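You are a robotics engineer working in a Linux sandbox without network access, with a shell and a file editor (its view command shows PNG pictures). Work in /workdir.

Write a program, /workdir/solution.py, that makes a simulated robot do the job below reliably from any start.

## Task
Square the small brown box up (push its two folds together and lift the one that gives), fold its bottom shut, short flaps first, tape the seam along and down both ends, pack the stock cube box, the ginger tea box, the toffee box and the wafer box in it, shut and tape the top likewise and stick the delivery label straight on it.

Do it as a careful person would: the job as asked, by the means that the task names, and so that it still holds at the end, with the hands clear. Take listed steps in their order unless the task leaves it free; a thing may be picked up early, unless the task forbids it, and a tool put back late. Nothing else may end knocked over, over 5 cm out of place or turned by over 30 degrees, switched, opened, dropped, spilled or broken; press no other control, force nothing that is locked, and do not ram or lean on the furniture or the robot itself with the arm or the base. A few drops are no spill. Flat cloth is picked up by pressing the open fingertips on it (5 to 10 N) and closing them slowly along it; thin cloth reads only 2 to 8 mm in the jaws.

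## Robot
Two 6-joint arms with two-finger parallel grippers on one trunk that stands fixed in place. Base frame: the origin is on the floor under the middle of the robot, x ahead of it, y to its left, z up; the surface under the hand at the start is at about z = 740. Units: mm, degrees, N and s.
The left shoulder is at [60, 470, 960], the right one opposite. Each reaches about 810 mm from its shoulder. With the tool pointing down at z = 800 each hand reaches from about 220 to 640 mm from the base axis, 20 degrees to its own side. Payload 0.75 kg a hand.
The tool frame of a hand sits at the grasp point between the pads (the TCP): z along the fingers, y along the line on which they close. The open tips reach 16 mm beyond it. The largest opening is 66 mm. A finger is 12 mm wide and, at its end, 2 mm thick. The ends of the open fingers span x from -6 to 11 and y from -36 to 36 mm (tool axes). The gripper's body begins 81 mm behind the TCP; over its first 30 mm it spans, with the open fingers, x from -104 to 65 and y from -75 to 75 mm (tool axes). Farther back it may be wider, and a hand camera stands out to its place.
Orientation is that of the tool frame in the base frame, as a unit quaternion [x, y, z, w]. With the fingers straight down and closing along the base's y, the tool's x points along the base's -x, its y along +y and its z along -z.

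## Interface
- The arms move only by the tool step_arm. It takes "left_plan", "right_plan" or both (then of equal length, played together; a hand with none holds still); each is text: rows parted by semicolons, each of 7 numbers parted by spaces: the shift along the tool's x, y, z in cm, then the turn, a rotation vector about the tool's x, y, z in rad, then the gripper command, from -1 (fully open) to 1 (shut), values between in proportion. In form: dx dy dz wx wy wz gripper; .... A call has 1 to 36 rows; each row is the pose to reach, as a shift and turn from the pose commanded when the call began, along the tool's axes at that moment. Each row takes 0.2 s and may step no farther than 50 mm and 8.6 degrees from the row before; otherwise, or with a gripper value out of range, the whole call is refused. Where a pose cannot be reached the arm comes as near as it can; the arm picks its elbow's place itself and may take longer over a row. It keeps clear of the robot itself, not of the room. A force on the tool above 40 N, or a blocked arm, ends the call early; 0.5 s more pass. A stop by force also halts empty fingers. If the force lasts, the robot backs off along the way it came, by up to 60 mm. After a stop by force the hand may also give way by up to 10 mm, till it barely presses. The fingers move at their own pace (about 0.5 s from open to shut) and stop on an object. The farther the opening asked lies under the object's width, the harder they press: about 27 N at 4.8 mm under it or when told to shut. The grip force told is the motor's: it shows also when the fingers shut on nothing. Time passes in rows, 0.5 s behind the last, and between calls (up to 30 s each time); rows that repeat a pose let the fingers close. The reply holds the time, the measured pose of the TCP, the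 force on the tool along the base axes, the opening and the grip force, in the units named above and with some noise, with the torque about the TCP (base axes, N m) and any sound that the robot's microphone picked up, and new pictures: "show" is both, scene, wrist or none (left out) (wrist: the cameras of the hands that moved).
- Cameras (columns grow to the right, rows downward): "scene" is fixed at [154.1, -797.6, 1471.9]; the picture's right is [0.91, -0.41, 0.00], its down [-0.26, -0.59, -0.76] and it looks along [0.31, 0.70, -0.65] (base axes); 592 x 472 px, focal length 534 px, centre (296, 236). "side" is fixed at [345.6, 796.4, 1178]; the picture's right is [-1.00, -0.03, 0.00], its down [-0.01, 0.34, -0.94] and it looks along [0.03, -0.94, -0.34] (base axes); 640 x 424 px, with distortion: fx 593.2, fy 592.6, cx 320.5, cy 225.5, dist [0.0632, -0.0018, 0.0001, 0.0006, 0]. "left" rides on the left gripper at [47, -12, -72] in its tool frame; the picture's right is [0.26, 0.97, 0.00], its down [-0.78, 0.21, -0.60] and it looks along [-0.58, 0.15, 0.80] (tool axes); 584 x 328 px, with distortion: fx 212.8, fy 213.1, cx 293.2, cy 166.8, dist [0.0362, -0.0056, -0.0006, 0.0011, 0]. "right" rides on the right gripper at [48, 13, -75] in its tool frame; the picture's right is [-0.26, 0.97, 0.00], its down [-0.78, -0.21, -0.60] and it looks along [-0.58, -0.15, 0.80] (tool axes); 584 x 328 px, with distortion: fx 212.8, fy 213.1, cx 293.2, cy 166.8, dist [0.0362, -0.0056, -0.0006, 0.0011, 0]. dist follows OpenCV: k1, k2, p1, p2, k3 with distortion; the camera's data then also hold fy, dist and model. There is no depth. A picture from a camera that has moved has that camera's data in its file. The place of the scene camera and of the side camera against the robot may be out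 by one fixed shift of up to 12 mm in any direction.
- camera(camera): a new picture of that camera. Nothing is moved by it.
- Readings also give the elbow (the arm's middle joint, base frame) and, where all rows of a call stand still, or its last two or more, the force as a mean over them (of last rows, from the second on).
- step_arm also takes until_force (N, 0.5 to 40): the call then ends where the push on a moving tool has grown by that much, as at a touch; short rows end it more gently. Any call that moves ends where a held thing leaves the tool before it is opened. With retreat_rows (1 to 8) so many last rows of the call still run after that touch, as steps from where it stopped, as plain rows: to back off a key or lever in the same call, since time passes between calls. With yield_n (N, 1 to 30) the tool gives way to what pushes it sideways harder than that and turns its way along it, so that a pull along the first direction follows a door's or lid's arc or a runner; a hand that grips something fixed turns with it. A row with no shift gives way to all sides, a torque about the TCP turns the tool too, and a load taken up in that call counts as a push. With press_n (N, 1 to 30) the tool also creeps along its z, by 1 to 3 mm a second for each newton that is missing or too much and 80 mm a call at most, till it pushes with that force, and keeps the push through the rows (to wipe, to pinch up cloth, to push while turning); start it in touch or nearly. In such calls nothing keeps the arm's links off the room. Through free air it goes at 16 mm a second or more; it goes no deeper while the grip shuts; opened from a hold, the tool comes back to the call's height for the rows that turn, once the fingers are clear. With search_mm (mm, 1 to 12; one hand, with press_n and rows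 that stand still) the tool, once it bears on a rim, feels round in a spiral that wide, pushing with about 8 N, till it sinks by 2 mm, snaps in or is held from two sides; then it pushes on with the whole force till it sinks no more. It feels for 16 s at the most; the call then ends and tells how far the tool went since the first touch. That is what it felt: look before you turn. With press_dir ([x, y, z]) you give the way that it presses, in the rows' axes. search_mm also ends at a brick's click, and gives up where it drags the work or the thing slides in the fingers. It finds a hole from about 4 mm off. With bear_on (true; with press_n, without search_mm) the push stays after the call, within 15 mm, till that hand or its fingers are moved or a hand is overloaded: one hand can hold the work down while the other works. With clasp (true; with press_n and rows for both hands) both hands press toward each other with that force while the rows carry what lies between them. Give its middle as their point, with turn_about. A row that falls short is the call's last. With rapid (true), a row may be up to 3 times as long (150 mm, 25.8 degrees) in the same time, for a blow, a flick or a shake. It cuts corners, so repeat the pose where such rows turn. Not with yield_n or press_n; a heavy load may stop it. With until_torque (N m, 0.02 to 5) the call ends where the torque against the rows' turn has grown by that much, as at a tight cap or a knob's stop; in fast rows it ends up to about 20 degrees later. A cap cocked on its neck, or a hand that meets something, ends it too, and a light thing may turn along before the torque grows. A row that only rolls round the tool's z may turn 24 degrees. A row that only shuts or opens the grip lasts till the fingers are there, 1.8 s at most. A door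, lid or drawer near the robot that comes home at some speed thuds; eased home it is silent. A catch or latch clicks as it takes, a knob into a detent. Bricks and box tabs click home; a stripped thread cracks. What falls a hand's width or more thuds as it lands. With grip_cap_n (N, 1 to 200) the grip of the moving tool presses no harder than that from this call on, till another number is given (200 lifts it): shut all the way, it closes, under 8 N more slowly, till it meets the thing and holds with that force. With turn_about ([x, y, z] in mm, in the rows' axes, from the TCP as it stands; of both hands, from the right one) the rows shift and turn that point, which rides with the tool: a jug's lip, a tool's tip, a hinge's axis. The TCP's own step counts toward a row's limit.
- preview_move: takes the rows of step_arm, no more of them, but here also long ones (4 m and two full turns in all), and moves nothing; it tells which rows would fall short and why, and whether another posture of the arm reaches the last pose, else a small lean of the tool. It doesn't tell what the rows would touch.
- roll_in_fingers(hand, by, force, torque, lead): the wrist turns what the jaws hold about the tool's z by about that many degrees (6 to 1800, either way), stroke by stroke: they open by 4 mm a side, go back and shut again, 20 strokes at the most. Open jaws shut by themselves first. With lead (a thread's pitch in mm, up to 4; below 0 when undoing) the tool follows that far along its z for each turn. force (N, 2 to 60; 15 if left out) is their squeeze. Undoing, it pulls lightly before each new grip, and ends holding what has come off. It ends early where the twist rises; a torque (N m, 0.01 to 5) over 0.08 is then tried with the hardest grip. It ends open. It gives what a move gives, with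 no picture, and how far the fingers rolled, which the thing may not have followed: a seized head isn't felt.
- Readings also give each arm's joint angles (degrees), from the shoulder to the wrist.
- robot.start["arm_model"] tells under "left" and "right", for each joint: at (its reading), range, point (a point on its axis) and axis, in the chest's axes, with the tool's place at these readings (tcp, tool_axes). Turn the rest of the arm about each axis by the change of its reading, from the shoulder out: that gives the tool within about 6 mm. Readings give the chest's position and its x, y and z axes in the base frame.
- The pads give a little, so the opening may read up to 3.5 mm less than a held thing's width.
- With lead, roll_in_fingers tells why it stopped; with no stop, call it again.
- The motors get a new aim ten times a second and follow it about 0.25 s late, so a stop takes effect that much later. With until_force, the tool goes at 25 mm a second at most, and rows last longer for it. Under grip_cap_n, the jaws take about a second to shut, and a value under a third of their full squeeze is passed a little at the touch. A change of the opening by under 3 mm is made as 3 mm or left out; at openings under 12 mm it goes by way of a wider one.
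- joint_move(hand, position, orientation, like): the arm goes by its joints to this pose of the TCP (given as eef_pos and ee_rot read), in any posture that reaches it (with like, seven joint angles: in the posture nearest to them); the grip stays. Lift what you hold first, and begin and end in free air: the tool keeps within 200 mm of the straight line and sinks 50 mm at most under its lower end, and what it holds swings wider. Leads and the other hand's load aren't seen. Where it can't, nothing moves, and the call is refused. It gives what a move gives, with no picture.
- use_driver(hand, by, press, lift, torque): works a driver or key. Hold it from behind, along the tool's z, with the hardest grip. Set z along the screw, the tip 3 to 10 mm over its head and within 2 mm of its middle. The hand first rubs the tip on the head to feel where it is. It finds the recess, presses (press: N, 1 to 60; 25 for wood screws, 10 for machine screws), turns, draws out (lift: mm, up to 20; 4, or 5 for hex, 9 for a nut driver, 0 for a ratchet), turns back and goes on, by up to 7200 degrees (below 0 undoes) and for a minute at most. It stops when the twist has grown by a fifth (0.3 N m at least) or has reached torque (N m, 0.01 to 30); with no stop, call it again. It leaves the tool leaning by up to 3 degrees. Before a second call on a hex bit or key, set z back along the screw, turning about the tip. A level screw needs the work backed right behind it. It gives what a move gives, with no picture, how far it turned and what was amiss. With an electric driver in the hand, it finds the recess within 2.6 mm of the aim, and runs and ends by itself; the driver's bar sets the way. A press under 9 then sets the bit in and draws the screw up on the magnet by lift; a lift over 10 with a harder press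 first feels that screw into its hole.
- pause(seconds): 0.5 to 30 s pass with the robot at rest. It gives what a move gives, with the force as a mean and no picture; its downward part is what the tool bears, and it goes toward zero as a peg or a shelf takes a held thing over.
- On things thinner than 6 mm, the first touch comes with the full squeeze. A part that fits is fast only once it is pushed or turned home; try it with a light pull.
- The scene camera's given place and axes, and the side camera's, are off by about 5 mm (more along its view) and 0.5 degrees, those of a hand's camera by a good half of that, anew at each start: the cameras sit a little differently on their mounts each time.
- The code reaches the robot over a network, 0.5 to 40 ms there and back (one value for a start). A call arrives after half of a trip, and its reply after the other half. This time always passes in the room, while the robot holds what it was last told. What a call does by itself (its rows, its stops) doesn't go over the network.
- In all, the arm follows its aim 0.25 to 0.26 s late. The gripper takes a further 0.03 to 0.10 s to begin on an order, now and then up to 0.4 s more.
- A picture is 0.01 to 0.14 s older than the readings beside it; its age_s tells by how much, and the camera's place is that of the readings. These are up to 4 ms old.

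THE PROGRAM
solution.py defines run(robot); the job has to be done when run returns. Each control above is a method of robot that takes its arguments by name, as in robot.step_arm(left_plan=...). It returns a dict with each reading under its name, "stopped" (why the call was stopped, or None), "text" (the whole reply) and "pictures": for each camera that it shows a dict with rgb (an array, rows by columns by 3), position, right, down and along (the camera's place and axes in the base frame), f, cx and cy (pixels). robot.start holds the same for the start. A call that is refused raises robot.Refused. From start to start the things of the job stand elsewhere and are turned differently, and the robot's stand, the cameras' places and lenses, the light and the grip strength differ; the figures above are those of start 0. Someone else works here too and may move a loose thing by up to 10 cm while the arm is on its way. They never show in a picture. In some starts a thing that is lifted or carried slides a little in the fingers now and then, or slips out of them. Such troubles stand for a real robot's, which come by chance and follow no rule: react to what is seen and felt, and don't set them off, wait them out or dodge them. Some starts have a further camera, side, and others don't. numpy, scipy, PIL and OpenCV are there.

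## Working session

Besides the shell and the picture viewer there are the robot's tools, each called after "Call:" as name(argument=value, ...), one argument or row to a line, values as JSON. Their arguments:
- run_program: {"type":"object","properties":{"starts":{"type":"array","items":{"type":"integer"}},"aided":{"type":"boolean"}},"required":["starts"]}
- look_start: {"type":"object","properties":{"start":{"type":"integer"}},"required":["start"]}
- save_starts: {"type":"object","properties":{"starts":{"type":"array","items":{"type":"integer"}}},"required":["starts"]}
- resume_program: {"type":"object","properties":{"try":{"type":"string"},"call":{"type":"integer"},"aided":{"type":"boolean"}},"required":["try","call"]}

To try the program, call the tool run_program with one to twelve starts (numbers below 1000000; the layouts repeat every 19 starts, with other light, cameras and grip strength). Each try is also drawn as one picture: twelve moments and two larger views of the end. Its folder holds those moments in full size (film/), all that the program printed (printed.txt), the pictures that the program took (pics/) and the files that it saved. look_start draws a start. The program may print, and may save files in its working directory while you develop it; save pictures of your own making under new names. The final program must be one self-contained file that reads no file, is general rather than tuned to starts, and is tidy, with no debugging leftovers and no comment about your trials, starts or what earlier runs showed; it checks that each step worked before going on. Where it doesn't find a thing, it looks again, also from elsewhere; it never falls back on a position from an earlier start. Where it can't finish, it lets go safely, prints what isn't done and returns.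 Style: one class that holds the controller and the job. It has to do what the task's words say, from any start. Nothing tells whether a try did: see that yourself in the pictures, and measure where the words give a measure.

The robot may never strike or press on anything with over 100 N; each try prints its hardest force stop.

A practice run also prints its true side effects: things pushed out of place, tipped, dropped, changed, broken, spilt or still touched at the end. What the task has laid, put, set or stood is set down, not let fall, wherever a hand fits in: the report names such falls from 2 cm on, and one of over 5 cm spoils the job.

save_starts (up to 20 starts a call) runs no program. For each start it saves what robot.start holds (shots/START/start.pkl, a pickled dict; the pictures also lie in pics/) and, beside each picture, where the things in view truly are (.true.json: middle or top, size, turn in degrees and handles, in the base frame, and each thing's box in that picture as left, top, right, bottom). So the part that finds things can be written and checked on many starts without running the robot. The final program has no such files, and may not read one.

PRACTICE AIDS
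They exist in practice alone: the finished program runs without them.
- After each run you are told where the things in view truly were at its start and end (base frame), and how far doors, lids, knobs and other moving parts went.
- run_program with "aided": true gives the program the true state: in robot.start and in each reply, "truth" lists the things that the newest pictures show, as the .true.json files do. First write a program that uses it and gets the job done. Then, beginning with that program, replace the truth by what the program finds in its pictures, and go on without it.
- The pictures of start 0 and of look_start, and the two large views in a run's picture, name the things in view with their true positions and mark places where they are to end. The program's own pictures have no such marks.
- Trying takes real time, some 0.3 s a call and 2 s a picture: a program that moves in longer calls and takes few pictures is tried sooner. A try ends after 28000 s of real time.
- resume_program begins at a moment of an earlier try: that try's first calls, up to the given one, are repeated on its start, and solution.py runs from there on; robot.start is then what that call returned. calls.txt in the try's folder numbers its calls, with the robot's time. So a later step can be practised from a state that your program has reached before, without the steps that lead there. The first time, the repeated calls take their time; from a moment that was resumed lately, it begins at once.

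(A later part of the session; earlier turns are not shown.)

Call:
run_program(
  starts=[96,97,98,100,102,103,104,105,109,111,112,113],
  aided=true,
)

```text
start 96: the program ran to its end; ended at 1808 s after 725 calls; force stops 5, the hardest at 51 N; side effects: none; picture: runs/085_start96/film.png
truly, at the start (base frame, mm): small brown box middle [368.0, -128.0, 742.0], turned -64.0 degrees; stock cube box middle [301.0, 81.0, 755.0], turned 11.0 degrees; small brown box inside top [327.0, -147.0, 818.0], turned -64.0 degrees; ginger tea box middle [289.0, 215.0, 760.0], turned 27.0 degrees; toffee box middle [429.0, 60.0, 756.0], turned 164.0 degrees; wafer box middle [425.0, 203.0, 759.0], turned 168.0 degrees; delivery label middle [573.0, 167.0, 815.0], turned -78.0 degrees; small brown box left bottom flap middle [276.0, -133.0, 748.0], turned to 0.0 degrees (shut 90.0, open 0.0); small brown box front bottom flap middle [288.0, -166.0, 742.0], turned to 0.0 degrees (shut 90.0, open 0.0); small brown box left wall middle [352.0, -96.0, 748.0], turned to 2.0 degrees (shut 90.0, open 0.0); small brown box back bottom flap middle [352.0, -302.0, 751.0], turned to 0.0 degrees (shut 90.0, open 0.0); small brown box left top flap middle [429.0, -60.0, 748.0], turned to 0.0 degrees (shut 90.0, open 0.0); small brown box back wall middle [432.0, -263.0, 751.0], turned to 178.0 degrees (shut 90.0, open 0.0); small brown box front top flap middle [448.0, -90.0, 742.0], turned to 0.0 degrees (shut 90.0, open 0.0); small brown box right bottom flap middle [371.0, -332.0, 744.0], turned to -0.0 degrees (shut 90.0, open 0.0); label feeder middle [598.0, 172.0, 777.0], turned -78.0 degrees
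truly, at the end (base frame, mm): small brown box middle [485.0, -225.0, 792.0], turned -114.0 degrees; stock cube box middle [403.0, -112.0, 762.0], turned 62.0 degrees; small brown box inside top [415.0, -193.0, 748.0], turned -114.0 degrees; ginger tea box middle [440.0, -225.0, 766.0], turned 65.0 degrees; toffee box middle [479.0, -146.0, 763.0], turned 65.0 degrees; wafer box middle [364.0, -196.0, 765.0], turned -113.0 degrees; delivery label middle [573.0, 167.0, 815.0], turned -78.0 degrees; small brown box right top flap middle [369.0, -295.0, 877.0], turned to 1.3 degrees (shut 90.0, open 0.0); small brown box right wall middle [368.0, -295.0, 792.0], turned to 89.7 degrees (shut 90.0, open 0.0); small brown box front top flap middle [479.0, -222.0, 881.0], turned to 9.5 degrees (shut 90.0, open 0.0); small brown box back top flap middle [327.0, -154.0, 876.0], turned to -29.5 degrees (shut 90.0, open 0.0); red tape gun middle [441.0, -519.0, 769.0], turned 26.0 degrees; small brown box right bottom flap middle [384.0, -260.0, 745.0], turned to 89.7 degrees (shut 90.0, open 0.0); small brown box back wall middle [344.0, -162.0, 792.0], turned to 90.3 degrees (shut 90.0, open 0.0); small brown box left top flap middle [461.0, -91.0, 877.0], turned to -1.4 degrees (shut 90.0, open 0.0); small brown box back bottom flap middle [379.0, -178.0, 742.0], turned to 90.0 degrees (shut 90.0, open 0.0)
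truly, parts that move: small brown box left bottom flap turns from 90 (shut) to 0 (open) degrees: 0 at the start, 0 to 126.1 on the way, 89.7 at the end; small brown box front bottom flap turns from 90 (shut) to 0 (open) degrees: 0 at the start, -1.4 to 90.3 on the way, 90 at the end; small brown box left wall turns from 90 (shut) to 0 (open) degrees: 2 at the start, 2 to 93.9 on the way, 89.7 at the end; small brown box back bottom flap turns from 90 (shut) to 0 (open) degrees: 0 at the start, -9.5 to 90.3 on the way, 90 at the end; small brown box left top flap turns from 90 (shut) to 0 (open) degrees: 0 at the start, -7.2 to 1.7 on the way, -1.4 at the end; small brown box back wall turns from 90 (shut) to 0 (open) degrees: 178 at the start, 86.1 to 178 on the way, 90.3 at the end; small brown box front top flap turns from 90 (shut) to 0 (open) degrees: 0 at the start, -24.9 to 13.1 on the way, 9.5 at the end; small brown box right bottom flap turns from 90 (shut) to 0 (open) degrees: -0 at the start, -0 to 127 on the way, 89.7 at the end
Could not turn it over: a move was stopped in row 9 (left hand): the arm was blocked (hand on something outside); the commanded pose is now the measured one.
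Could not turn it over: a move was stopped in row 7 (left hand): the arm was blocked; the commanded pose is now the measured one.
Could not shut and tape the top: a move was stopped in row 20 (right hand): the force on the tool passed its limit at 45 N (the readings are from after the stop); the commanded pose is now the measured one.
Could not shut and tape the top: a move was stopped in row 21 (right hand): the force on the tool passed its limit at 51 N (the readings are from after the stop); the commanded pose is now the measured one.
Could not shut and tape the top: a move was stopped in row 22 (right hand): the force on the tool passed its limit at 49 N (the readings are from after the stop); the commanded pose is now the measured one.
Could not shut and tape the top: a move was stopped in row 16 (right hand): the force on the tool passed its limit at 45 N (the readings are from after the stop); the commanded pose is now the measured one.
Could not shut and tape the top: a move was stopped in row 15 (right hand): the force on the tool passed its limit at 50 N (the readings are from after the stop); the commanded pose is now the measured one.
Not done: shut and tape the top, stick the label on, clear the hands.

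start 97: the program ran to its end; ended at 1562 s after 593 calls; force stops 0; side effects: none; picture: runs/085_start97/film.png
truly, at the start (base frame, mm): small brown box middle [386.0, -202.0, 742.0], turned -112.0 degrees; stock cube box middle [398.0, -23.0, 755.0], turned -160.0 degrees; small brown box inside top [344.0, -186.0, 818.0], turned -112.0 degrees; ginger tea box middle [384.0, 144.0, 760.0], turned -175.0 degrees; toffee box middle [347.0, 271.0, 756.0], turned 96.0 degrees; wafer box middle [610.0, -57.0, 759.0], turned -71.0 degrees; delivery label middle [572.0, 94.0, 815.0], turned -84.0 degrees; small brown box back wall middle [330.0, -341.0, 751.0], turned to 178.0 degrees (shut 90.0, open 0.0); small brown box back top flap middle [412.0, -374.0, 751.0], turned to 0.0 degrees (shut 90.0, open 0.0); small brown box front top flap middle [468.0, -235.0, 742.0], turned to 0.0 degrees (shut 90.0, open 0.0); small brown box left wall middle [399.0, -170.0, 748.0], turned to 2.0 degrees (shut 90.0, open 0.0); small brown box back bottom flap middle [247.0, -308.0, 751.0], turned to 0.0 degrees (shut 90.0, open 0.0); small brown box left top flap middle [478.0, -201.0, 748.0], turned to 0.0 degrees (shut 90.0, open 0.0); small brown box front bottom flap middle [303.0, -169.0, 742.0], turned to 0.0 degrees (shut 90.0, open 0.0); small brown box right bottom flap middle [238.0, -342.0, 744.0], turned to -0.0 degrees (shut 90.0, open 0.0); small brown box left bottom flap middle [320.0, -138.0, 748.0], turned to 0.0 degrees (shut 90.0, open 0.0)
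truly, at the end (base frame, mm): small brown box middle [394.0, -46.0, 792.0], turned -31.0 degrees; stock cube box middle [337.0, -49.0, 762.0], turned 149.0 degrees; small brown box inside top [355.0, -112.0, 748.0], turned -31.0 degrees; ginger tea box middle [383.0, -176.0, 767.0], turned -27.0 degrees; toffee box middle [296.0, -120.0, 763.0], turned -31.0 degrees; delivery label middle [359.0, -108.0, 845.0], turned -121.0 degrees; red tape gun middle [408.0, -598.0, 769.0], turned 4.0 degrees; small brown box back top flap middle [335.0, -146.0, 843.0], turned to 90.2 degrees (shut 90.0, open 0.0); small brown box back wall middle [316.0, -179.0, 792.0], turned to 90.2 degrees (shut 90.0, open 0.0); small brown box right top flap middle [418.0, -150.0, 839.0], turned to 90.0 degrees (shut 90.0, open 0.0); small brown box right wall middle [451.0, -170.0, 792.0], turned to 89.8 degrees (shut 90.0, open 0.0)
truly, parts that move: small brown box back wall turns from 90 (shut) to 0 (open) degrees: 178 at the start, 89.5 to 178 on the way, 90.2 at the end; small brown box back top flap turns from 90 (shut) to 0 (open) degrees: 0 at the start, -27.6 to 90.3 on the way, 90.2 at the end; small brown box front top flap turns from 90 (shut) to 0 (open) degrees: 0 at the start, -27.1 to 90.3 on the way, 90.3 at the end; small brown box left wall turns from 90 (shut) to 0 (open) degrees: 2 at the start, 2 to 90.5 on the way, 89.8 at the end; small brown box back bottom flap turns from 90 (shut) to 0 (open) degrees: 0 at the start, -9.5 to 90.3 on the way, 90 at the end; small brown box left top flap turns from 90 (shut) to 0 (open) degrees: 0 at the start, 0 to 122.9 on the way, 90 at the end; small brown box front bottom flap turns from 90 (shut) to 0 (open) degrees: 0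 at the start, -1.4 to 90.3 on the way, 90 at the end; small brown box right bottom flap turns from 90 (shut) to 0 (open) degrees: -0 at the start, -0 to 125.6 on the way, 89.7 at the end
Could not pack 1 of the goods: the box has been moved.
Could not pack 4 of the goods: the box has been moved.
The label lies 2 mm and 1 degrees off its place.
The box is packed, taped and labelled.

start 98: the program ran to its end; ended at 1118 s after 423 calls; force stops 0; side effects: none; picture: runs/085_start98/film.png
truly, at the start (base frame, mm): small brown box middle [356.0, -117.0, 742.0], turned -97.0 degrees; stock cube box middle [529.0, 57.0, 755.0], turned 93.0 degrees; small brown box inside top [312.0, -111.0, 818.0], turned -97.0 degrees; ginger tea box middle [285.0, 196.0, 760.0], turned 4.0 degrees; toffee box middle [396.0, 128.0, 756.0], turned -12.0 degrees; wafer box middle [391.0, 269.0, 759.0], turned -67.0 degrees; delivery label middle [520.0, 202.0, 815.0], turned -76.0 degrees; label feeder middle [545.0, 208.0, 777.0], turned -76.0 degrees; small brown box left wall middle [361.0, -82.0, 748.0], turned to 2.0 degrees (shut 90.0, open 0.0); small brown box left bottom flap middle [277.0, -71.0, 748.0], turned to 0.0 degrees (shut 90.0, open 0.0); small brown box front bottom flap middle [268.0, -106.0, 742.0], turned to 0.0 degrees (shut 90.0, open 0.0); small brown box left top flap middle [445.0, -93.0, 748.0], turned to 0.0 degrees (shut 90.0, open 0.0); small brown box back wall middle [337.0, -266.0, 751.0], turned to 178.0 degrees (shut 90.0, open 0.0); small brown box front top flap middle [444.0, -128.0, 742.0], turned to 0.0 degrees (shut 90.0, open 0.0); small brown box back bottom flap middle [249.0, -254.0, 751.0], turned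 to 0.0 degrees (shut 90.0, open 0.0); small brown box back top flap middle [425.0, -277.0, 751.0], turned to 0.0 degrees (shut 90.0, open 0.0)
truly, at the end (base frame, mm): small brown box middle [372.0, -143.0, 792.0], turned 3.0 degrees; stock cube box middle [320.0, -183.0, 762.0], turned -178.0 degrees; small brown box inside top [376.0, -220.0, 748.0], turned 3.0 degrees; ginger tea box middle [302.0, -11.0, 760.0], turned -165.0 degrees; toffee box middle [396.0, 128.0, 756.0], turned -12.0 degrees; wafer box middle [391.0, 269.0, 759.0], turned -67.0 degrees; delivery label middle [520.0, 202.0, 815.0], turned -76.0 degrees; small brown box back top flap middle [381.0, -316.0, 876.0], turned to -30.4 degrees (shut 90.0, open 0.0); small brown box left top flap middle [264.0, -226.0, 877.0], turned to -0.0 degrees (shut 90.0, open 0.0); small brown box back wall middle [380.0, -297.0, 792.0], turned to 90.3 degrees (shut 90.0, open 0.0); red tape gun middle [419.0, -508.0, 769.0], turned 19.0 degrees; small brown box right top flap middle [488.0, -215.0, 877.0], turned to 0.0 degrees (shut 90.0, open 0.0); small brown box left wall middle [264.0, -226.0, 792.0], turned to 89.7 degrees (shut 90.0, open 0.0); small brown box front top flap middle [371.0, -125.0, 876.0], turned to -29.6 degrees (shut 90.0, open 0.0); small brown box back bottom flap middle [378.0, -259.0, 742.0], turned to 90.1 degrees (shut 90.0, open 0.0); small brown box left bottom flap middle [303.0, -224.0, 745.0], turned to 89.8 degrees (shut 90.0, open 0.0)
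truly, parts that move: small brown box left wall turns from 90 (shut) to 0 (open) degrees: 2 at the start, 2 to 90.6 on the way, 89.7 at the end; small brown box left bottom flap turns from 90 (shut) to 0 (open) degrees: 0 at the start, 0 to 124 on the way, 89.8 at the end; small brown box front bottom flap turns from 90 (shut) to 0 (open) degrees: 0 at the start, -1.5 to 90.3 on the way, 90.1 at the end; small brown box left top flap turns from 90 (shut) to 0 (open) degrees: 0 at the start, 0 to 0 on the way, -0 at the end; small brown box back wall turns from 90 (shut) to 0 (open) degrees: 178 at the start, 89.4 to 178 on the way, 90.3 at the end; small brown box front top flap turns from 90 (shut) to 0 (open) degrees: 0 at the start, -29.6 to 1.3 on the way, -29.6 at the end; small brown box back bottom flap turns from 90 (shut) to 0 (open) degrees: 0 at the start, -8.6 to 90.3 on the way, 90.1 at the end; small brown box back top flap turns from 90 (shut) to 0 (open) degrees: 0 at the start, -30.4 to 3.2 on the way, -30.4 at the end
Could not pack 2 of the goods: the right hand cannot get at its work.
Could not pack 2 of the goods: the right hand cannot get at its work.
Could not pack 2 of the goods: the right hand cannot get at its work.
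Could not pack 2 of the goods: the right hand cannot get at its work.
Could not pack 2 of the goods: the right hand cannot get at its work.
Not done: pack 2 of the goods, pack 3 of the goods, pack 4 of the goods, shut and tape the top, stick the label on, clear the hands.

start 100: the program ran to its end; ended at 1415 s after 502 calls; force stops 0; side effects: none; picture: runs/085_start100/film.png
truly, at the start (base frame, mm): small brown box middle [322.0, -156.0, 742.0], turned -75.0 degrees; stock cube box middle [264.0, 54.0, 755.0], turned -14.0 degrees; small brown box inside top [279.0, -168.0, 818.0], turned -75.0 degrees; ginger tea box middle [252.0, 188.0, 760.0], turned -7.0 degrees; toffee box middle [401.0, 119.0, 756.0], turned 4.0 degrees; wafer box middle [391.0, 267.0, 759.0], turned -93.0 degrees; delivery label middle [526.0, 86.0, 815.0], turned -72.0 degrees; small brown box back wall middle [361.0, -300.0, 751.0], turned to 178.0 degrees (shut 90.0, open 0.0); small brown box back top flap middle [447.0, -277.0, 751.0], turned to 0.0 degrees (shut 90.0, open 0.0); small brown box left wall middle [313.0, -122.0, 748.0], turned to 2.0 degrees (shut 90.0, open 0.0); small brown box front top flap middle [408.0, -132.0, 742.0], turned to 0.0 degrees (shut 90.0, open 0.0); small brown box left top flap middle [395.0, -100.0, 748.0], turned to 0.0 degrees (shut 90.0, open 0.0); small brown box right wall middle [371.0, -334.0, 744.0], turned to 2.0 degrees (shut 90.0, open 0.0); small brown box back bottom flap middle [276.0, -324.0, 751.0], turned to 0.0 degrees (shut 90.0, open 0.0); small brown box front bottom flap middle [236.0, -179.0, 742.0], turned to 0.0 degrees (shut 90.0, open 0.0); small brown box right top flap middle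 [453.0, -312.0, 744.0], turned to -0.0 degrees (shut 90.0, open 0.0)
truly, at the end (base frame, mm): small brown box middle [396.0, -59.0, 792.0], turned -33.0 degrees; stock cube box middle [331.0, -62.0, 762.0], turned -33.0 degrees; small brown box inside top [355.0, -123.0, 748.0], turned -33.0 degrees; ginger tea box middle [424.0, -114.0, 767.0], turned 145.0 degrees; toffee box middle [291.0, -130.0, 763.0], turned -32.0 degrees; wafer box middle [380.0, -185.0, 766.0], turned -33.0 degrees; delivery label middle [355.0, -119.0, 845.0], turned -123.0 degrees; red tape gun middle [369.0, -545.0, 769.0], turned 0.0 degrees; small brown box back top flap middle [334.0, -156.0, 843.0], turned to 90.2 degrees (shut 90.0, open 0.0); small brown box back wall middle [313.0, -188.0, 792.0], turned to 90.2 degrees (shut 90.0, open 0.0); small brown box right top flap middle [416.0, -163.0, 839.0], turned to 90.0 degrees (shut 90.0, open 0.0); small brown box right wall middle [448.0, -184.0, 792.0], turned to 89.8 degrees (shut 90.0, open 0.0); small brown box front top flap middle [375.0, -91.0, 843.0], turned to 90.3 degrees (shut 90.0, open 0.0); small brown box left top flap middle [293.0, -83.0, 839.0], turned to 90.0 degrees (shut 90.0, open 0.0)
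truly, parts that move: small brown box back wall turns from 90 (shut) to 0 (open) degrees: 178 at the start, 89 to 178 on the way, 90.2 at the end; small brown box back top flap turns from 90 (shut) to 0 (open) degrees: 0 at the start, -26.9 to 90.3 on the way, 90.2 at the end; small brown box left wall turns from 90 (shut) to 0 (open) degrees: 2 at the start, 2 to 91.1 on the way, 89.8 at the end; small brown box front top flap turns from 90 (shut) to 0 (open) degrees: 0 at the start, -27.1 to 90.3 on the way, 90.3 at the end; small brown box left top flap turns from 90 (shut) to 0 (open) degrees: 0 at the start, 0 to 122.9 on the way, 90 at the end; small brown box right wall turns from 90 (shut) to 0 (open) degrees: 2 at the start, 2 to 91 on the way, 89.8 at the end; small brown box back bottom flap turns from 90 (shut) to 0 (open) degrees: 0 at the start, -9.9 to 90.3 on the way, 90 at the end; small brown box front bottom flap turns from 90 (shut) to 0 (open) degrees: 0 at the start, -1.5 to 90.3 on the way, 90 at the end
The label lies 4 mm and 0 degrees off its place.
The box is packed, taped and labelled.

start 102: the program ran to its end; ended at 753 s after 251 calls; force stops 0; side effects: none; picture: runs/085_start102/film.png
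truly, at the start (base frame, mm): small brown box middle [319.0, -153.0, 742.0], turned -80.0 degrees; stock cube box middle [330.0, 60.0, 755.0], turned -93.0 degrees; small brown box inside top [275.0, -161.0, 818.0], turned -80.0 degrees; ginger tea box middle [304.0, 259.0, 760.0], turned 74.0 degrees; toffee box middle [448.0, 64.0, 756.0], turned -40.0 degrees; wafer box middle [456.0, 219.0, 759.0], turned 21.0 degrees; delivery label middle [598.0, 136.0, 815.0], turned -113.0 degrees; small brown box left wall middle [313.0, -118.0, 748.0], turned to 2.0 degrees (shut 90.0, open 0.0); small brown box front top flap middle [407.0, -137.0, 742.0], turned to 0.0 degrees (shut 90.0, open 0.0); small brown box back wall middle [346.0, -300.0, 751.0], turned to 178.0 degrees (shut 90.0, open 0.0); small brown box left top flap middle [397.0, -103.0, 748.0], turned to 0.0 degrees (shut 90.0, open 0.0); small brown box back top flap middle [433.0, -285.0, 751.0], turned to 0.0 degrees (shut 90.0, open 0.0); small brown box front bottom flap middle [232.0, -169.0, 742.0], turned to 0.0 degrees (shut 90.0, open 0.0); small brown box left bottom flap middle [229.0, -133.0, 748.0], turned to 0.0 degrees (shut 90.0, open 0.0); small brown box back bottom flap middle [258.0, -316.0, 751.0], turned to 0.0 degrees (shut 90.0, open 0.0); red tape gun middle [509.0, -475.0, 769.0], turned 21.0 degrees
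truly, at the end (base frame, mm): small brown box middle [319.0, -153.0, 742.0], turned -80.0 degrees; stock cube box middle [330.0, 60.0, 755.0], turned -93.0 degrees; small brown box inside top [275.0, -161.0, 818.0], turned -80.0 degrees; ginger tea box middle [304.0, 259.0, 760.0], turned 74.0 degrees; toffee box middle [448.0, 64.0, 756.0], turned -40.0 degrees; wafer box middle [456.0, 219.0, 759.0], turned 21.0 degrees; delivery label middle [598.0, 136.0, 815.0], turned -113.0 degrees; small brown box back bottom flap middle [258.0, -316.0, 751.0], turned to 0.0 degrees (shut 90.0, open 0.0); small brown box back wall middle [346.0, -300.0, 751.0], turned to 178.0 degrees (shut 90.0, open 0.0); red tape gun middle [509.0, -475.0, 769.0], turned 21.0 degrees; small brown box back top flap middle [433.0, -285.0, 751.0], turned to 0.0 degrees (shut 90.0, open 0.0); small brown box front bottom flap middle [232.0, -169.0, 742.0], turned to 0.0 degrees (shut 90.0, open 0.0)
truly, parts that move: small brown box left wall turns from 90 (shut) to 0 (open) degrees: 2 at the start, 2 to 2 on the way, 2 at the end; small brown box front top flap turns from 90 (shut) to 0 (open) degrees: 0 at the start, 0 to 0 on the way, 0 at the end; small brown box back wall turns from 90 (shut) to 0 (open) degrees: 178 at the start, 178 to 178 on the way, 178 at the end; small brown box left top flap turns from 90 (shut) to 0 (open) degrees: 0 at the start, 0 to 0 on the way, 0 at the end; small brown box back top flap turns from 90 (shut) to 0 (open) degrees: 0 at the start, 0 to 0 on the way, 0 at the end; small brown box front bottom flap turns from 90 (shut) to 0 (open) degrees: 0 at the start, 0 to 0 on the way, 0 at the end; small brown box left bottom flap turns from 90 (shut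) to 0 (open) degrees: 0 at the start, 0 to 0 on the way, 0 at the end; small brown box back bottom flap turns from 90 (shut) to 0 (open) degrees: 0 at the start, 0 to 0 on the way, 0 at the end
Could not find the things: the pictures of the flat box do not agree.
Could not find the things: the pictures of the flat box do not agree.
Could not find the things: the pictures of the flat box do not agree.
Could not find the things: the pictures of the flat box do not agree.
Could not find the things: the pictures of the flat box do not agree.
Not done: find the things, square the box, stand it up, shut and tape its bottom, turn it over, pack 1 of the goods, pack 2 of the goods, pack 3 of the goods, pack 4 of the goods, shut and tape the top, stick the label on, clear the hands.

start 103: the program ran to its end; ended at 1331 s after 550 calls; force stops 0; side effects: none; picture: runs/085_start103/film.png
truly, at the start (base frame, mm): small brown box middle [414.0, -150.0, 742.0], turned -74.0 degrees; stock cube box middle [296.0, 34.0, 755.0], turned 15.0 degrees; small brown box inside top [371.0, -163.0, 818.0], turned -74.0 degrees; ginger tea box middle [241.0, 159.0, 760.0], turned -3.0 degrees; toffee box middle [415.0, 35.0, 756.0], turned -84.0 degrees; wafer box middle [404.0, 218.0, 759.0], turned 154.0 degrees; delivery label middle [540.0, 58.0, 815.0], turned -55.0 degrees; small brown box left bottom flap middle [322.0, -140.0, 748.0], turned to 0.0 degrees (shut 90.0, open 0.0); small brown box front bottom flap middle [328.0, -175.0, 742.0], turned to 0.0 degrees (shut 90.0, open 0.0); small brown box left wall middle [404.0, -116.0, 748.0], turned to 2.0 degrees (shut 90.0, open 0.0); small brown box back bottom flap middle [371.0, -319.0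, 751.0], turned to 0.0 degrees (shut 90.0, open 0.0); small brown box back wall middle [456.0, -294.0, 751.0], turned to 178.0 degrees (shut 90.0, open 0.0); small brown box left top flap middle [485.0, -93.0, 748.0], turned to 0.0 degrees (shut 90.0, open 0.0); small brown box front top flap middle [499.0, -125.0, 742.0], turned to 0.0 degrees (shut 90.0, open 0.0); small brown box right bottom flap middle [384.0, -352.0, 744.0], turned to -0.0 degrees (shut 90.0, open 0.0); small brown box right wall middle [466.0, -328.0, 744.0], turned to 2.0 degrees (shut 90.0, open 0.0)
truly, at the end (base frame, mm): small brown box middle [385.0, -138.0, 792.0], turned 2.0 degrees; stock cube box middle [337.0, -260.0, 762.0], turned 1.0 degrees; small brown box inside top [388.0, -214.0, 748.0], turned 2.0 degrees; ginger tea box middle [440.0, -249.0, 767.0], turned -179.0 degrees; toffee box middle [333.0, -182.0, 763.0], turned 2.0 degrees; wafer box middle [323.0, -15.0, 767.0], turned -159.0 degrees; delivery label middle [540.0, 58.0, 815.0], turned -55.0 degrees; small brown box back top flap middle [392.0, -310.0, 876.0], turned to -29.1 degrees (shut 90.0, open 0.0); small brown box left top flap middle [276.0, -219.0, 877.0], turned to 0.0 degrees (shut 90.0, open 0.0); small brown box back wall middle [391.0, -291.0, 792.0], turned to 90.2 degrees (shut 90.0, open 0.0); red tape gun middle [435.0, -518.0, 769.0], turned -2.0 degrees; small brown box left wall middle [276.0, -219.0, 792.0], turned to 89.8 degrees (shut 90.0, open 0.0); small brown box right top flap middle [500.0, -210.0, 877.0], turned to 0.0 degrees (shut 90.0, open 0.0); small brown box front top flap middle [384.0, -120.0, 877.0], turned to -28.0 degrees (shut 90.0, open 0.0); small brown box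 back bottom flap middle [390.0, -253.0, 742.0], turned to 90.1 degrees (shut 90.0, open 0.0); small brown box left bottom flap middle [314.0, -218.0, 746.0], turned to 89.8 degrees (shut 90.0, open 0.0)
truly, parts that move: small brown box left bottom flap turns from 90 (shut) to 0 (open) degrees: 0 at the start, 0 to 125.4 on the way, 89.8 at the end; small brown box front bottom flap turns from 90 (shut) to 0 (open) degrees: 0 at the start, -1.4 to 90.3 on the way, 90.1 at the end; small brown box left wall turns from 90 (shut) to 0 (open) degrees: 2 at the start, 2 to 92.2 on the way, 89.8 at the end; small brown box back bottom flap turns from 90 (shut) to 0 (open) degrees: 0 at the start, -11.3 to 90.3 on the way, 90.1 at the end; small brown box back wall turns from 90 (shut) to 0 (open) degrees: 178 at the start, 87.8 to 178 on the way, 90.2 at the end; small brown box left top flap turns from 90 (shut) to 0 (open) degrees: 0 at the start, 0 to 0 on the way, 0 at the end; small brown box front top flap turns from 90 (shut) to 0 (open) degrees: 0 at the start, -48.8 to 1.9 on the way, -28 at the end; small brown box right bottom flap turns from 90 (shut) to 0 (open) degrees: -0 at the start, -0 to 126.2 on the way, 89.8 at the end
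Could not pack 4 of the goods: the fingers missed the wafer box.
Could not pack 4 of the goods: the right hand cannot get at its work.
Could not pack 4 of the goods: the right hand cannot get at its work.
Could not pack 4 of the goods: the right hand cannot get at its work.
Could not pack 4 of the goods: the right hand cannot get at its work.
Not done: pack 4 of the goods, shut and tape the top, stick the label on, clear the hands.

start 104: the program ran to its end; ended at 2443 s after 833 calls; force stops 1, the hardest at 46 N; side effects: none; picture: runs/085_start104/film.png
truly, at the start (base frame, mm): small brown box middle [405.0, -105.0, 742.0], turned -84.0 degrees; stock cube box middle [408.0, 68.0, 755.0], turned 171.0 degrees; small brown box inside top [360.0, -110.0, 818.0], turned -84.0 degrees; ginger tea box middle [328.0, 271.0, 760.0], turned 85.0 degrees; toffee box middle [442.0, 170.0, 756.0], turned 96.0 degrees; wafer box middle [589.0, 260.0, 759.0], turned -172.0 degrees; delivery label middle [610.0, 132.0, 815.0], turned -111.0 degrees; small brown box left bottom flap middle [316.0, -79.0, 748.0], turned to 0.0 degrees (shut 90.0, open 0.0); small brown box front bottom flap middle [316.0, -114.0, 742.0], turned to 0.0 degrees (shut 90.0, open 0.0); small brown box left wall middle [401.0, -70.0, 748.0], turned to 2.0 degrees (shut 90.0, open 0.0); small brown box back bottom flap middle [332.0, -263.0, 751.0], turned to 0.0 degrees (shut 90.0, open 0.0); small brown box back wall middle [420.0, -254.0, 751.0], turned to 178.0 degrees (shut 90.0, open 0.0); small brown box right bottom flap middle [339.0, -298.0, 744.0], turned to -0.0 degrees (shut 90.0, open 0.0); small brown box left top flap middle [485.0, -61.0,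 748.0], turned to 0.0 degrees (shut 90.0, open 0.0); small brown box right wall middle [424.0, -289.0, 744.0], turned to 2.0 degrees (shut 90.0, open 0.0); small brown box front top flap middle [493.0, -96.0, 742.0], turned to 0.0 degrees (shut 90.0, open 0.0)
truly, at the end (base frame, mm): small brown box middle [432.0, -101.0, 792.0], turned -35.0 degrees; stock cube box middle [348.0, -136.0, 762.0], turned -35.0 degrees; small brown box inside top [388.0, -163.0, 748.0], turned -35.0 degrees; ginger tea box middle [407.0, -237.0, 767.0], turned 145.0 degrees; toffee box middle [320.0, -177.0, 763.0], turned -35.0 degrees; wafer box middle [432.0, -190.0, 766.0], turned 145.0 degrees; delivery label middle [610.0, 132.0, 815.0], turned -111.0 degrees; small brown box back top flap middle [333.0, -242.0, 876.0], turned to -29.5 degrees (shut 90.0, open 0.0); small brown box back wall middle [344.0, -227.0, 792.0], turned to 90.5 degrees (shut 90.0, open 0.0); small brown box right top flap middle [448.0, -206.0, 841.0], turned to 86.8 degrees (shut 90.0, open 0.0); small brown box front top flap middle [414.0, -125.0, 867.0], turned to 51.9 degrees (shut 90.0, open 0.0); small brown box right wall middle [479.0, -228.0, 792.0], turned to 89.5 degrees (shut 90.0, open 0.0); small brown box left top flap middle [328.0, -121.0, 841.0], turned to 87.4 degrees (shut 90.0, open 0.0); red tape gun middle [565.0, -410.0, 769.0], turned 20.0 degrees; small brown box back bottom flap middle [366.0, -196.0, 742.0], turned to 90.0 degrees (shut 90.0, open 0.0)
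truly, parts that move: small brown box left bottom flap turns from 90 (shut) to 0 (open) degrees: 0 at the start, 0 to 129.8 on the way, 89.7 at the end; small brown box front bottom flap turns from 90 (shut) to 0 (open) degrees: 0 at the start, -1.5 to 90.3 on the way, 90 at the end; small brown box left wall turns from 90 (shut) to 0 (open) degrees: 2 at the start, 2 to 90.4 on the way, 89.5 at the end; small brown box back bottom flap turns from 90 (shut) to 0 (open) degrees: 0 at the start, -11.1 to 90.3 on the way, 90 at the end; small brown box back wall turns from 90 (shut) to 0 (open) degrees: 178 at the start, 89.6 to 178 on the way, 90.5 at the end; small brown box right bottom flap turns from 90 (shut) to 0 (open) degrees: -0 at the start, -0 to 129.3 on the way, 89.7 at the end; small brown box left top flap turns from 90 (shut) to 0 (open) degrees: 0 at the start, 0 to 122.2 on the way, 87.4 at the end; small brown box right wall turns from 90 (shut) to 0 (open) degrees: 2 at the start, 2 to 90.4 on the way, 89.5 at the end
Could not shut and tape the top: the tape has gaps.
Could not shut and tape the top: the tape has gaps.
Could not shut and tape the top: the tape was not cut.
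Could not shut and tape the top: the tape was not cut.
Could not shut and tape the top: the tape was not cut.
Not done: shut and tape the top, stick the label on, clear the hands.

start 105: the program ran to its end; ended at 1302 s after 461 calls; force stops 0; side effects: none; picture: runs/085_start105/film.png
truly, at the start (base frame, mm): small brown box middle [375.0, -153.0, 742.0], turned -73.0 degrees; stock cube box middle [352.0, 87.0, 755.0], turned -107.0 degrees; small brown box inside top [332.0, -166.0, 818.0], turned -73.0 degrees; ginger tea box middle [336.0, 238.0, 760.0], turned -14.0 degrees; toffee box middle [447.0, 103.0, 756.0], turned 51.0 degrees; wafer box middle [561.0, -25.0, 759.0], turned -152.0 degrees; delivery label middle [570.0, 118.0, 815.0], turned -63.0 degrees; small brown box back wall middle [418.0, -297.0, 751.0], turned to 178.0 degrees (shut 90.0, open 0.0); small brown box back bottom flap middle [333.0, -322.0, 751.0], turned to 0.0 degrees (shut 90.0, open 0.0); small brown box left wall middle [365.0, -120.0, 748.0], turned to 2.0 degrees (shut 90.0, open 0.0); small brown box right wall middle [428.0, -331.0, 744.0], turned to 2.0 degrees (shut 90.0, open 0.0); small brown box back top flap middle [503.0, -271.0, 751.0], turned to 0.0 degrees (shut 90.0, open 0.0); small brown box front bottom flap middle [290.0, -179.0, 742.0], turned to 0.0 degrees (shut 90.0, open 0.0); small brown box left bottom flap middle [283.0, -144.0, 748.0], turned to 0.0 degrees (shut 90.0, open 0.0); small brown box front top flap middle [460.0, -128.0, 742.0], turned to 0.0 degrees (shut 90.0, open 0.0); small brown box right bottom flap middle [346.0, -355.0, 744.0], turned to -0.0 degrees (shut 90.0, open 0.0)
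truly, at the end (base frame, mm): small brown box middle [409.0, -60.0, 792.0], turned -32.0 degrees; stock cube box middle [350.0, -63.0, 762.0], turned -33.0 degrees; small brown box inside top [369.0, -125.0, 748.0], turned -32.0 degrees; ginger tea box middle [433.0, -115.0, 767.0], turned -30.0 degrees; toffee box middle [307.0, -131.0, 763.0], turned 148.0 degrees; wafer box middle [390.0, -184.0, 766.0], turned 146.0 degrees; delivery label middle [366.0, -121.0, 845.0], turned -123.0 degrees; red tape gun middle [421.0, -499.0, 769.0], turned 2.0 degrees; small brown box back top flap middle [349.0, -158.0, 843.0], turned to 90.2 degrees (shut 90.0, open 0.0); small brown box back wall middle [328.0, -191.0, 792.0], turned to 90.2 degrees (shut 90.0, open 0.0); small brown box right top flap middle [431.0, -164.0, 839.0], turned to 90.0 degrees (shut 90.0, open 0.0); small brown box right wall middle [464.0, -185.0, 792.0], turned to 89.8 degrees (shut 90.0, open 0.0); small brown box left top flap middle [306.0, -86.0, 839.0], turned to 90.0 degrees (shut 90.0, open 0.0); small brown box front top flap middle [389.0, -92.0, 843.0], turned to 90.3 degrees (shut 90.0, open 0.0)
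truly, parts that move: small brown box back wall turns from 90 (shut) to 0 (open) degrees: 178 at the start, 90.2 to 178 on the way, 90.2 at the end; small brown box back bottom flap turns from 90 (shut) to 0 (open) degrees: 0 at the start, -10.3 to 90.3 on the way, 90 at the end; small brown box left wall turns from 90 (shut) to 0 (open) degrees: 2 at the start, 2 to 89.8 on the way, 89.8 at the end; small brown box right wall turns from 90 (shut) to 0 (open) degrees: 2 at the start, 2 to 89.8 on the way, 89.8 at the end; small brown box back top flap turns from 90 (shut) to 0 (open) degrees: 0 at the start, -25.4 to 90.3 on the way, 90.2 at the end; small brown box front bottom flap turns from 90 (shut) to 0 (open) degrees: 0 at the start, -1.4 to 90.3 on the way, 90 at the end; small brown box left bottom flap turns from 90 (shut) to 0 (open) degrees: 0 at the start, 0 to 120.7 on the way, 89.7 at the end; small brown box front top flap turns from 90 (shut) to 0 (open) degrees: 0 at the start, -24.8 to 90.3 on the way, 90.3 at the end
The label lies 5 mm and 0 degrees off its place.
The box is packed, taped and labelled.

start 109: the program ran to its end; ended at 1432 s after 504 calls; force stops 0; side effects: none; picture: runs/085_start109/film.png
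truly, at the start (base frame, mm): small brown box middle [390.0, -75.0, 742.0], turned -90.0 degrees; stock cube box middle [315.0, 94.0, 755.0], turned -118.0 degrees; small brown box inside top [345.0, -75.0, 818.0], turned -90.0 degrees; ginger tea box middle [398.0, 232.0, 760.0], turned 9.0 degrees; toffee box middle [455.0, 147.0, 756.0], turned -86.0 degrees; wafer box middle [436.0, 321.0, 759.0], turned 7.0 degrees; delivery label middle [545.0, 180.0, 815.0], turned -90.0 degrees; small brown box front bottom flap middle [301.0, -75.0, 742.0], turned to 0.0 degrees (shut 90.0, open 0.0); small brown box left bottom flap middle [305.0, -40.0, 748.0], turned to 0.0 degrees (shut 90.0, open 0.0); small brown box left wall middle [390.0, -40.0, 748.0], turned to 2.0 degrees (shut 90.0, open 0.0); small brown box back bottom flap middle [301.0, -225.0, 751.0], turned to 0.0 degrees (shut 90.0, open 0.0); small brown box back wall middle [390.0, -225.0, 751.0], turned to 178.0 degrees (shut 90.0, open 0.0); small brown box right bottom flap middle [305.0, -260.0, 744.0], turned to -0.0 degrees (shut 90.0, open 0.0); small brown box left top flap middle [475.0, -40.0, 748.0], turned to 0.0 degrees (shut 90.0, open 0.0); small brown box right wall middle [390.0, -260.0, 744.0], turned to 2.0 degrees (shut 90.0, open 0.0); small brown box front top flap middle [479.0, -75.0, 742.0], turned to 0.0 degrees (shut 90.0, open 0.0)
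truly, at the end (base frame, mm): small brown box middle [413.0, -59.0, 792.0], turned -33.0 degrees; stock cube box middle [350.0, -62.0, 762.0], turned -32.0 degrees; small brown box inside top [372.0, -123.0, 748.0], turned -33.0 degrees; ginger tea box middle [443.0, -114.0, 767.0], turned -36.0 degrees; toffee box middle [308.0, -132.0, 763.0], turned -33.0 degrees; wafer box middle [396.0, -187.0, 766.0], turned -34.0 degrees; delivery label middle [379.0, -120.0, 845.0], turned -123.0 degrees; red tape gun middle [422.0, -489.0, 769.0], turned 10.0 degrees; small brown box back top flap middle [351.0, -156.0, 843.0], turned to 90.2 degrees (shut 90.0, open 0.0); small brown box back wall middle [330.0, -188.0, 792.0], turned to 90.2 degrees (shut 90.0, open 0.0); small brown box right top flap middle [434.0, -163.0, 839.0], turned to 90.0 degrees (shut 90.0, open 0.0); small brown box right wall middle [466.0, -184.0, 792.0], turned to 89.8 degrees (shut 90.0, open 0.0); small brown box left top flap middle [310.0, -84.0, 839.0], turned to 90.0 degrees (shut 90.0, open 0.0); small brown box front top flap middle [393.0, -91.0, 843.0], turned to 90.3 degrees (shut 90.0, open 0.0)
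truly, parts that move: small brown box front bottom flap turns from 90 (shut) to 0 (open) degrees: 0 at the start, -1.4 to 90.3 on the way, 90 at the end; small brown box left bottom flap turns from 90 (shut) to 0 (open) degrees: 0 at the start, 0 to 126.3 on the way, 89.7 at the end; small brown box left wall turns from 90 (shut) to 0 (open) degrees: 2 at the start, 2 to 92.4 on the way, 89.8 at the end; small brown box back bottom flap turns from 90 (shut) to 0 (open) degrees: 0 at the start, -8.9 to 90.3 on the way, 90 at the end; small brown box back wall turns from 90 (shut) to 0 (open) degrees: 178 at the start, 87.6 to 178 on the way, 90.2 at the end; small brown box right bottom flap turns from 90 (shut) to 0 (open) degrees: -0 at the start, -0 to 130 on the way, 89.7 at the end; small brown box left top flap turns from 90 (shut) to 0 (open) degrees: 0 at the start, 0 to 127.2 on the way, 90 at the end; small brown box right wall turns from 90 (shut) to 0 (open) degrees: 2 at the start, 2 to 92.4 on the way, 89.8 at the end
Could not shut and tape the top: an arm could not follow.
The label lies 2 mm and 0 degrees off its place.
The box is packed, taped and labelled.

start 111: the program ran to its end; ended at 369 s after 97 calls; force stops 0; side effects: none; picture: runs/085_start111/film.png
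truly, at the start (base frame, mm): small brown box middle [385.0, -172.0, 742.0], turned -81.0 degrees; stock cube box middle [573.0, -48.0, 755.0], turned -34.0 degrees; small brown box inside top [341.0, -179.0, 818.0], turned -81.0 degrees; ginger tea box middle [416.0, 97.0, 760.0], turned -3.0 degrees; toffee box middle [485.0, 173.0, 756.0], turned -11.0 degrees; wafer box middle [441.0, 8.0, 759.0], turned 174.0 degrees; delivery label middle [642.0, 94.0, 815.0], turned -89.0 degrees; small brown box left wall middle [379.0, -137.0, 748.0], turned to 2.0 degrees (shut 90.0, open 0.0); small brown box left bottom flap middle [295.0, -151.0, 748.0], turned to 0.0 degrees (shut 90.0, open 0.0); small brown box front bottom flap middle [297.0, -186.0, 742.0], turned to 0.0 degrees (shut 90.0, open 0.0); small brown box back wall middle [408.0, -320.0, 751.0], turned to 178.0 degrees (shut 90.0, open 0.0); small brown box back bottom flap middle [321.0, -334.0, 751.0], turned to 0.0 degrees (shut 90.0, open 0.0); small brown box left top flap middle [463.0, -124.0, 748.0], turned to 0.0 degrees (shut 90.0, open 0.0); small brown box front top flap middle [472.0, -158.0, 742.0], turned to 0.0 degrees (shut 90.0, open 0.0); small brown box back top flap middle [496.0, -306.0, 751.0], turned to 0.0 degrees (shut 90.0, open 0.0); small brown box right wall middle [414.0, -355.0, 744.0], turned to 2.0 degrees (shut 90.0, open 0.0)
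truly, at the end (base frame, mm): small brown box middle [385.0, -172.0, 742.0], turned -81.0 degrees; stock cube box middle [566.0, -119.0, 755.0], turned -38.0 degrees; small brown box inside top [341.0, -179.0, 818.0], turned -81.0 degrees; ginger tea box middle [416.0, 97.0, 760.0], turned -3.0 degrees; toffee box middle [485.0, 173.0, 756.0], turned -11.0 degrees; wafer box middle [387.0, 203.0, 759.0], turned -119.0 degrees; delivery label middle [642.0, 94.0, 815.0], turned -89.0 degrees; small brown box right bottom flap middle [330.0, -368.0, 744.0], turned to -0.0 degrees (shut 90.0, open 0.0); small brown box back bottom flap middle [321.0, -334.0, 751.0], turned to 0.0 degrees (shut 90.0, open 0.0); small brown box right wall middle [414.0, -355.0, 744.0], turned to 2.0 degrees (shut 90.0, open 0.0); small brown box back wall middle [408.0, -320.0, 751.0], turned to 178.0 degrees (shut 90.0, open 0.0); small brown box right top flap middle [498.0, -341.0, 744.0], turned to -0.0 degrees (shut 90.0, open 0.0); small brown box back top flap middle [496.0, -306.0, 751.0], turned to 0.0 degrees (shut 90.0, open 0.0); small brown box front bottom flap middle [297.0, -186.0, 742.0], turned to 0.0 degrees (shut 90.0, open 0.0)
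truly, parts that move: small brown box left wall turns from 90 (shut) to 0 (open) degrees: 2 at the start, 2 to 2 on the way, 2 at the end; small brown box left bottom flap turns from 90 (shut) to 0 (open) degrees: 0 at the start, 0 to 0 on the way, 0 at the end; small brown box front bottom flap turns from 90 (shut) to 0 (open) degrees: 0 at the start, 0 to 0 on the way, 0 at the end; small brown box back wall turns from 90 (shut) to 0 (open) degrees: 178 at the start, 178 to 178 on the way, 178 at the end; small brown box back bottom flap turns from 90 (shut) to 0 (open) degrees: 0 at the start, 0 to 0 on the way, 0 at the end; small brown box left top flap turns from 90 (shut) to 0 (open) degrees: 0 at the start, 0 to 0 on the way, 0 at the end; small brown box front top flap turns from 90 (shut) to 0 (open) degrees: 0 at the start, 0 to 0 on the way, 0 at the end; small brown box back top flap turns from 90 (shut) to 0 (open) degrees: 0 at the start, 0 to 0 on the way, 0 at the end
Could not square the box: the right hand cannot get at its work.
Could not square the box: there is no free spot for the stock cube box.
Could not square the box: there is no free spot for the stock cube box.
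Could not square the box: there is no free spot for the stock cube box.
Could not square the box: there is no free spot for the stock cube box.
Not done: square the box, stand it up, shut and tape its bottom, turn it over, pack 1 of the goods, pack 2 of the goods, pack 3 of the goods, pack 4 of the goods, shut and tape the top, stick the label on, clear the hands.

start 112: the program ran to its end; ended at 1159 s after 445 calls; force stops 0; side effects: none; picture: runs/085_start112/film.png
truly, at the start (base frame, mm): small brown box middle [460.0, -143.0, 742.0], turned -124.0 degrees; stock cube box middle [283.0, -21.0, 755.0], turned 27.0 degrees; small brown box inside top [423.0, -118.0, 818.0], turned -124.0 degrees; ginger tea box middle [271.0, 144.0, 760.0], turned -119.0 degrees; toffee box middle [459.0, 93.0, 756.0], turned 177.0 degrees; wafer box middle [428.0, 205.0, 759.0], turned 154.0 degrees; delivery label middle [566.0, 138.0, 815.0], turned -107.0 degrees; label feeder middle [590.0, 130.0, 777.0], turned -107.0 degrees; small brown box left bottom flap middle [410.0, -66.0, 748.0], turned to 0.0 degrees (shut 90.0, open 0.0); small brown box back bottom flap middle [303.0, -217.0, 751.0], turned to 0.0 degrees (shut 90.0, open 0.0); small brown box front bottom flap middle [387.0, -93.0, 742.0], turned to 0.0 degrees (shut 90.0, open 0.0); small brown box right bottom flap middle [287.0, -249.0, 744.0], turned to -0.0 degrees (shut 90.0, open 0.0); small brown box back wall middle [377.0, -267.0, 751.0], turned to 178.0 degrees (shut 90.0, open 0.0); small brown box right wall middle [357.0, -296.0, 744.0], turned to 2.0 degrees (shut 90.0, open 0.0); small brown box left wall middle [480.0, -113.0, 748.0], turned to 2.0 degrees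 (shut 90.0, open 0.0); small brown box back top flap middle [451.0, -317.0, 751.0], turned to 0.0 degrees (shut 90.0, open 0.0)
truly, at the end (base frame, mm): small brown box middle [375.0, -119.0, 792.0], turned 7.0 degrees; stock cube box middle [340.0, -242.0, 762.0], turned 5.0 degrees; small brown box inside top [384.0, -195.0, 748.0], turned 7.0 degrees; ginger tea box middle [268.0, 122.0, 760.0], turned -120.0 degrees; toffee box middle [492.0, 286.0, 756.0], turned -164.0 degrees; wafer box middle [428.0, 205.0, 759.0], turned 154.0 degrees; delivery label middle [566.0, 138.0, 815.0], turned -107.0 degrees; small brown box back top flap middle [395.0, -290.0, 876.0], turned to -29.3 degrees (shut 90.0, open 0.0); small brown box left top flap middle [273.0, -208.0, 877.0], turned to 0.0 degrees (shut 90.0, open 0.0); small brown box back wall middle [393.0, -271.0, 792.0], turned to 90.2 degrees (shut 90.0, open 0.0); small brown box left wall middle [273.0, -208.0, 792.0], turned to 89.8 degrees (shut 90.0, open 0.0); red tape gun middle [497.0, -487.0, 769.0], turned 25.0 degrees; small brown box right top flap middle [495.0, -182.0, 877.0], turned to 0.0 degrees (shut 90.0, open 0.0); small brown box front top flap middle [373.0, -101.0, 877.0], turned to -28.6 degrees (shut 90.0, open 0.0); small brown box back bottom flap middle [389.0, -233.0, 742.0], turned to 90.1 degrees (shut 90.0, open 0.0); small brown box left bottom flap middle [311.0, -203.0, 746.0], turned to 89.8 degrees (shut 90.0, open 0.0)
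truly, parts that move: small brown box left bottom flap turns from 90 (shut) to 0 (open) degrees: 0 at the start, 0 to 118.6 on the way, 89.8 at the end; small brown box back bottom flap turns from 90 (shut) to 0 (open) degrees: 0 at the start, -10.3 to 90.3 on the way, 90.1 at the end; small brown box front bottom flap turns from 90 (shut) to 0 (open) degrees: 0 at the start, -0.3 to 90.3 on the way, 90.1 at the end; small brown box right bottom flap turns from 90 (shut) to 0 (open) degrees: -0 at the start, -0 to 126.2 on the way, 89.8 at the end; small brown box back wall turns from 90 (shut) to 0 (open) degrees: 178 at the start, 86.2 to 178 on the way, 90.2 at the end; small brown box right wall turns from 90 (shut) to 0 (open) degrees: 2 at the start, 2 to 93.8 on the way, 89.8 at the end; small brown box left wall turns from 90 (shut) to 0 (open) degrees: 2 at the start, 2 to 93.8 on the way, 89.8 at the end; small brown box back top flap turns from 90 (shut) to 0 (open) degrees: 0 at the start, -29.3 to 2.3 on the way, -29.3 at the end
Could not pack 2 of the goods: the right hand cannot get at its work.
Could not pack 2 of the goods: the right hand cannot get at its work.
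Could not pack 2 of the goods: the right hand cannot get at its work.
Could not pack 2 of the goods: the right hand cannot get at its work.
Could not pack 2 of the goods: the right hand cannot get at its work.
Not done: pack 2 of the goods, pack 3 of the goods, pack 4 of the goods, shut and tape the top, stick the label on, clear the hands.

start 113: the program ran to its end; ended at 1969 s after 772 calls; force stops 0; side effects: none; picture: runs/085_start113/film.png
truly, at the start (base frame, mm): small brown box middle [397.0, -169.0, 742.0], turned -91.0 degrees; stock cube box middle [330.0, 8.0, 755.0], turned -89.0 degrees; small brown box inside top [353.0, -168.0, 818.0], turned -91.0 degrees; ginger tea box middle [351.0, 223.0, 760.0], turned -37.0 degrees; toffee box middle [477.0, 22.0, 756.0], turned 29.0 degrees; wafer box middle [470.0, 142.0, 759.0], turned 71.0 degrees; delivery label middle [614.0, 124.0, 815.0], turned -114.0 degrees; small brown box back wall middle [394.0, -319.0, 751.0], turned to 178.0 degrees (shut 90.0, open 0.0); small brown box back top flap middle [483.0, -321.0, 751.0], turned to 0.0 degrees (shut 90.0, open 0.0); small brown box right wall middle [394.0, -355.0, 744.0], turned to 2.0 degrees (shut 90.0, open 0.0); small brown box back bottom flap middle [305.0, -317.0, 751.0], turned to 0.0 degrees (shut 90.0, open 0.0); small brown box right top flap middle [478.0, -356.0, 744.0], turned to -0.0 degrees (shut 90.0, open 0.0); small brown box right bottom flap middle [309.0, -353.0, 744.0], turned to -0.0 degrees (shut 90.0, open 0.0); small brown box front top flap middle [486.0, -171.0, 742.0], turned to 0.0 degrees (shut 90.0, open 0.0); small brown box left wall middle [398.0, -134.0, 748.0], turned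 to 2.0 degrees (shut 90.0, open 0.0); small brown box front bottom flap middle [309.0, -167.0, 742.0], turned to 0.0 degrees (shut 90.0, open 0.0)
truly, at the end (base frame, mm): small brown box middle [403.0, 15.0, 792.0], turned -80.0 degrees; stock cube box middle [348.0, 68.0, 762.0], turned -76.0 degrees; small brown box inside top [327.0, 2.0, 748.0], turned -80.0 degrees; ginger tea box middle [363.0, -40.0, 767.0], turned -76.0 degrees; toffee box middle [276.0, 49.0, 763.0], turned 101.0 degrees; wafer box middle [298.0, -56.0, 766.0], turned 102.0 degrees; delivery label middle [614.0, 124.0, 815.0], turned -114.0 degrees; red tape gun middle [460.0, -557.0, 769.0], turned 29.0 degrees; small brown box left top flap middle [314.0, 75.0, 841.0], turned to 87.0 degrees (shut 90.0, open 0.0); small brown box left wall middle [307.0, 112.0, 792.0], turned to 90.0 degrees (shut 90.0, open 0.0)
truly, parts that move: small brown box back wall turns from 90 (shut) to 0 (open) degrees: 178 at the start, 89.6 to 178 on the way, 90 at the end; small brown box back top flap turns from 90 (shut) to 0 (open) degrees: 0 at the start, -64.6 to 2.6 on the way, -36.7 at the end; small brown box right wall turns from 90 (shut) to 0 (open) degrees: 2 at the start, 2 to 90.4 on the way, 90 at the end; small brown box back bottom flap turns from 90 (shut) to 0 (open) degrees: 0 at the start, -5.6 to 90.3 on the way, 90 at the end; small brown box right top flap turns from 90 (shut) to 0 (open) degrees: -0 at the start, -0 to 130 on the way, 87.2 at the end; small brown box right bottom flap turns from 90 (shut) to 0 (open) degrees: -0 at the start, -0 to 127.4 on the way, 89.7 at the end; small brown box front top flap turns from 90 (shut) to 0 (open) degrees: 0 at the start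, -28.2 to 90.5 on the way, 51.9 at the end; small brown box left wall turns from 90 (shut) to 0 (open) degrees: 2 at the start, 2 to 90.4 on the way, 90 at the end
Could not shut and tape the top: the right hand cannot get at its work.
Could not shut and tape the top: a move was stopped in row 3 (right hand): the arm was blocked (hand on something outside); the commanded pose is now the measured one.
Could not shut and tape the top: an arm could not follow.
Could not shut and tape the top: a move is out of reach.
Could not shut and tape the top: the right hand cannot get at its work.
Not done: shut and tape the top, stick the label on, clear the hands.
```

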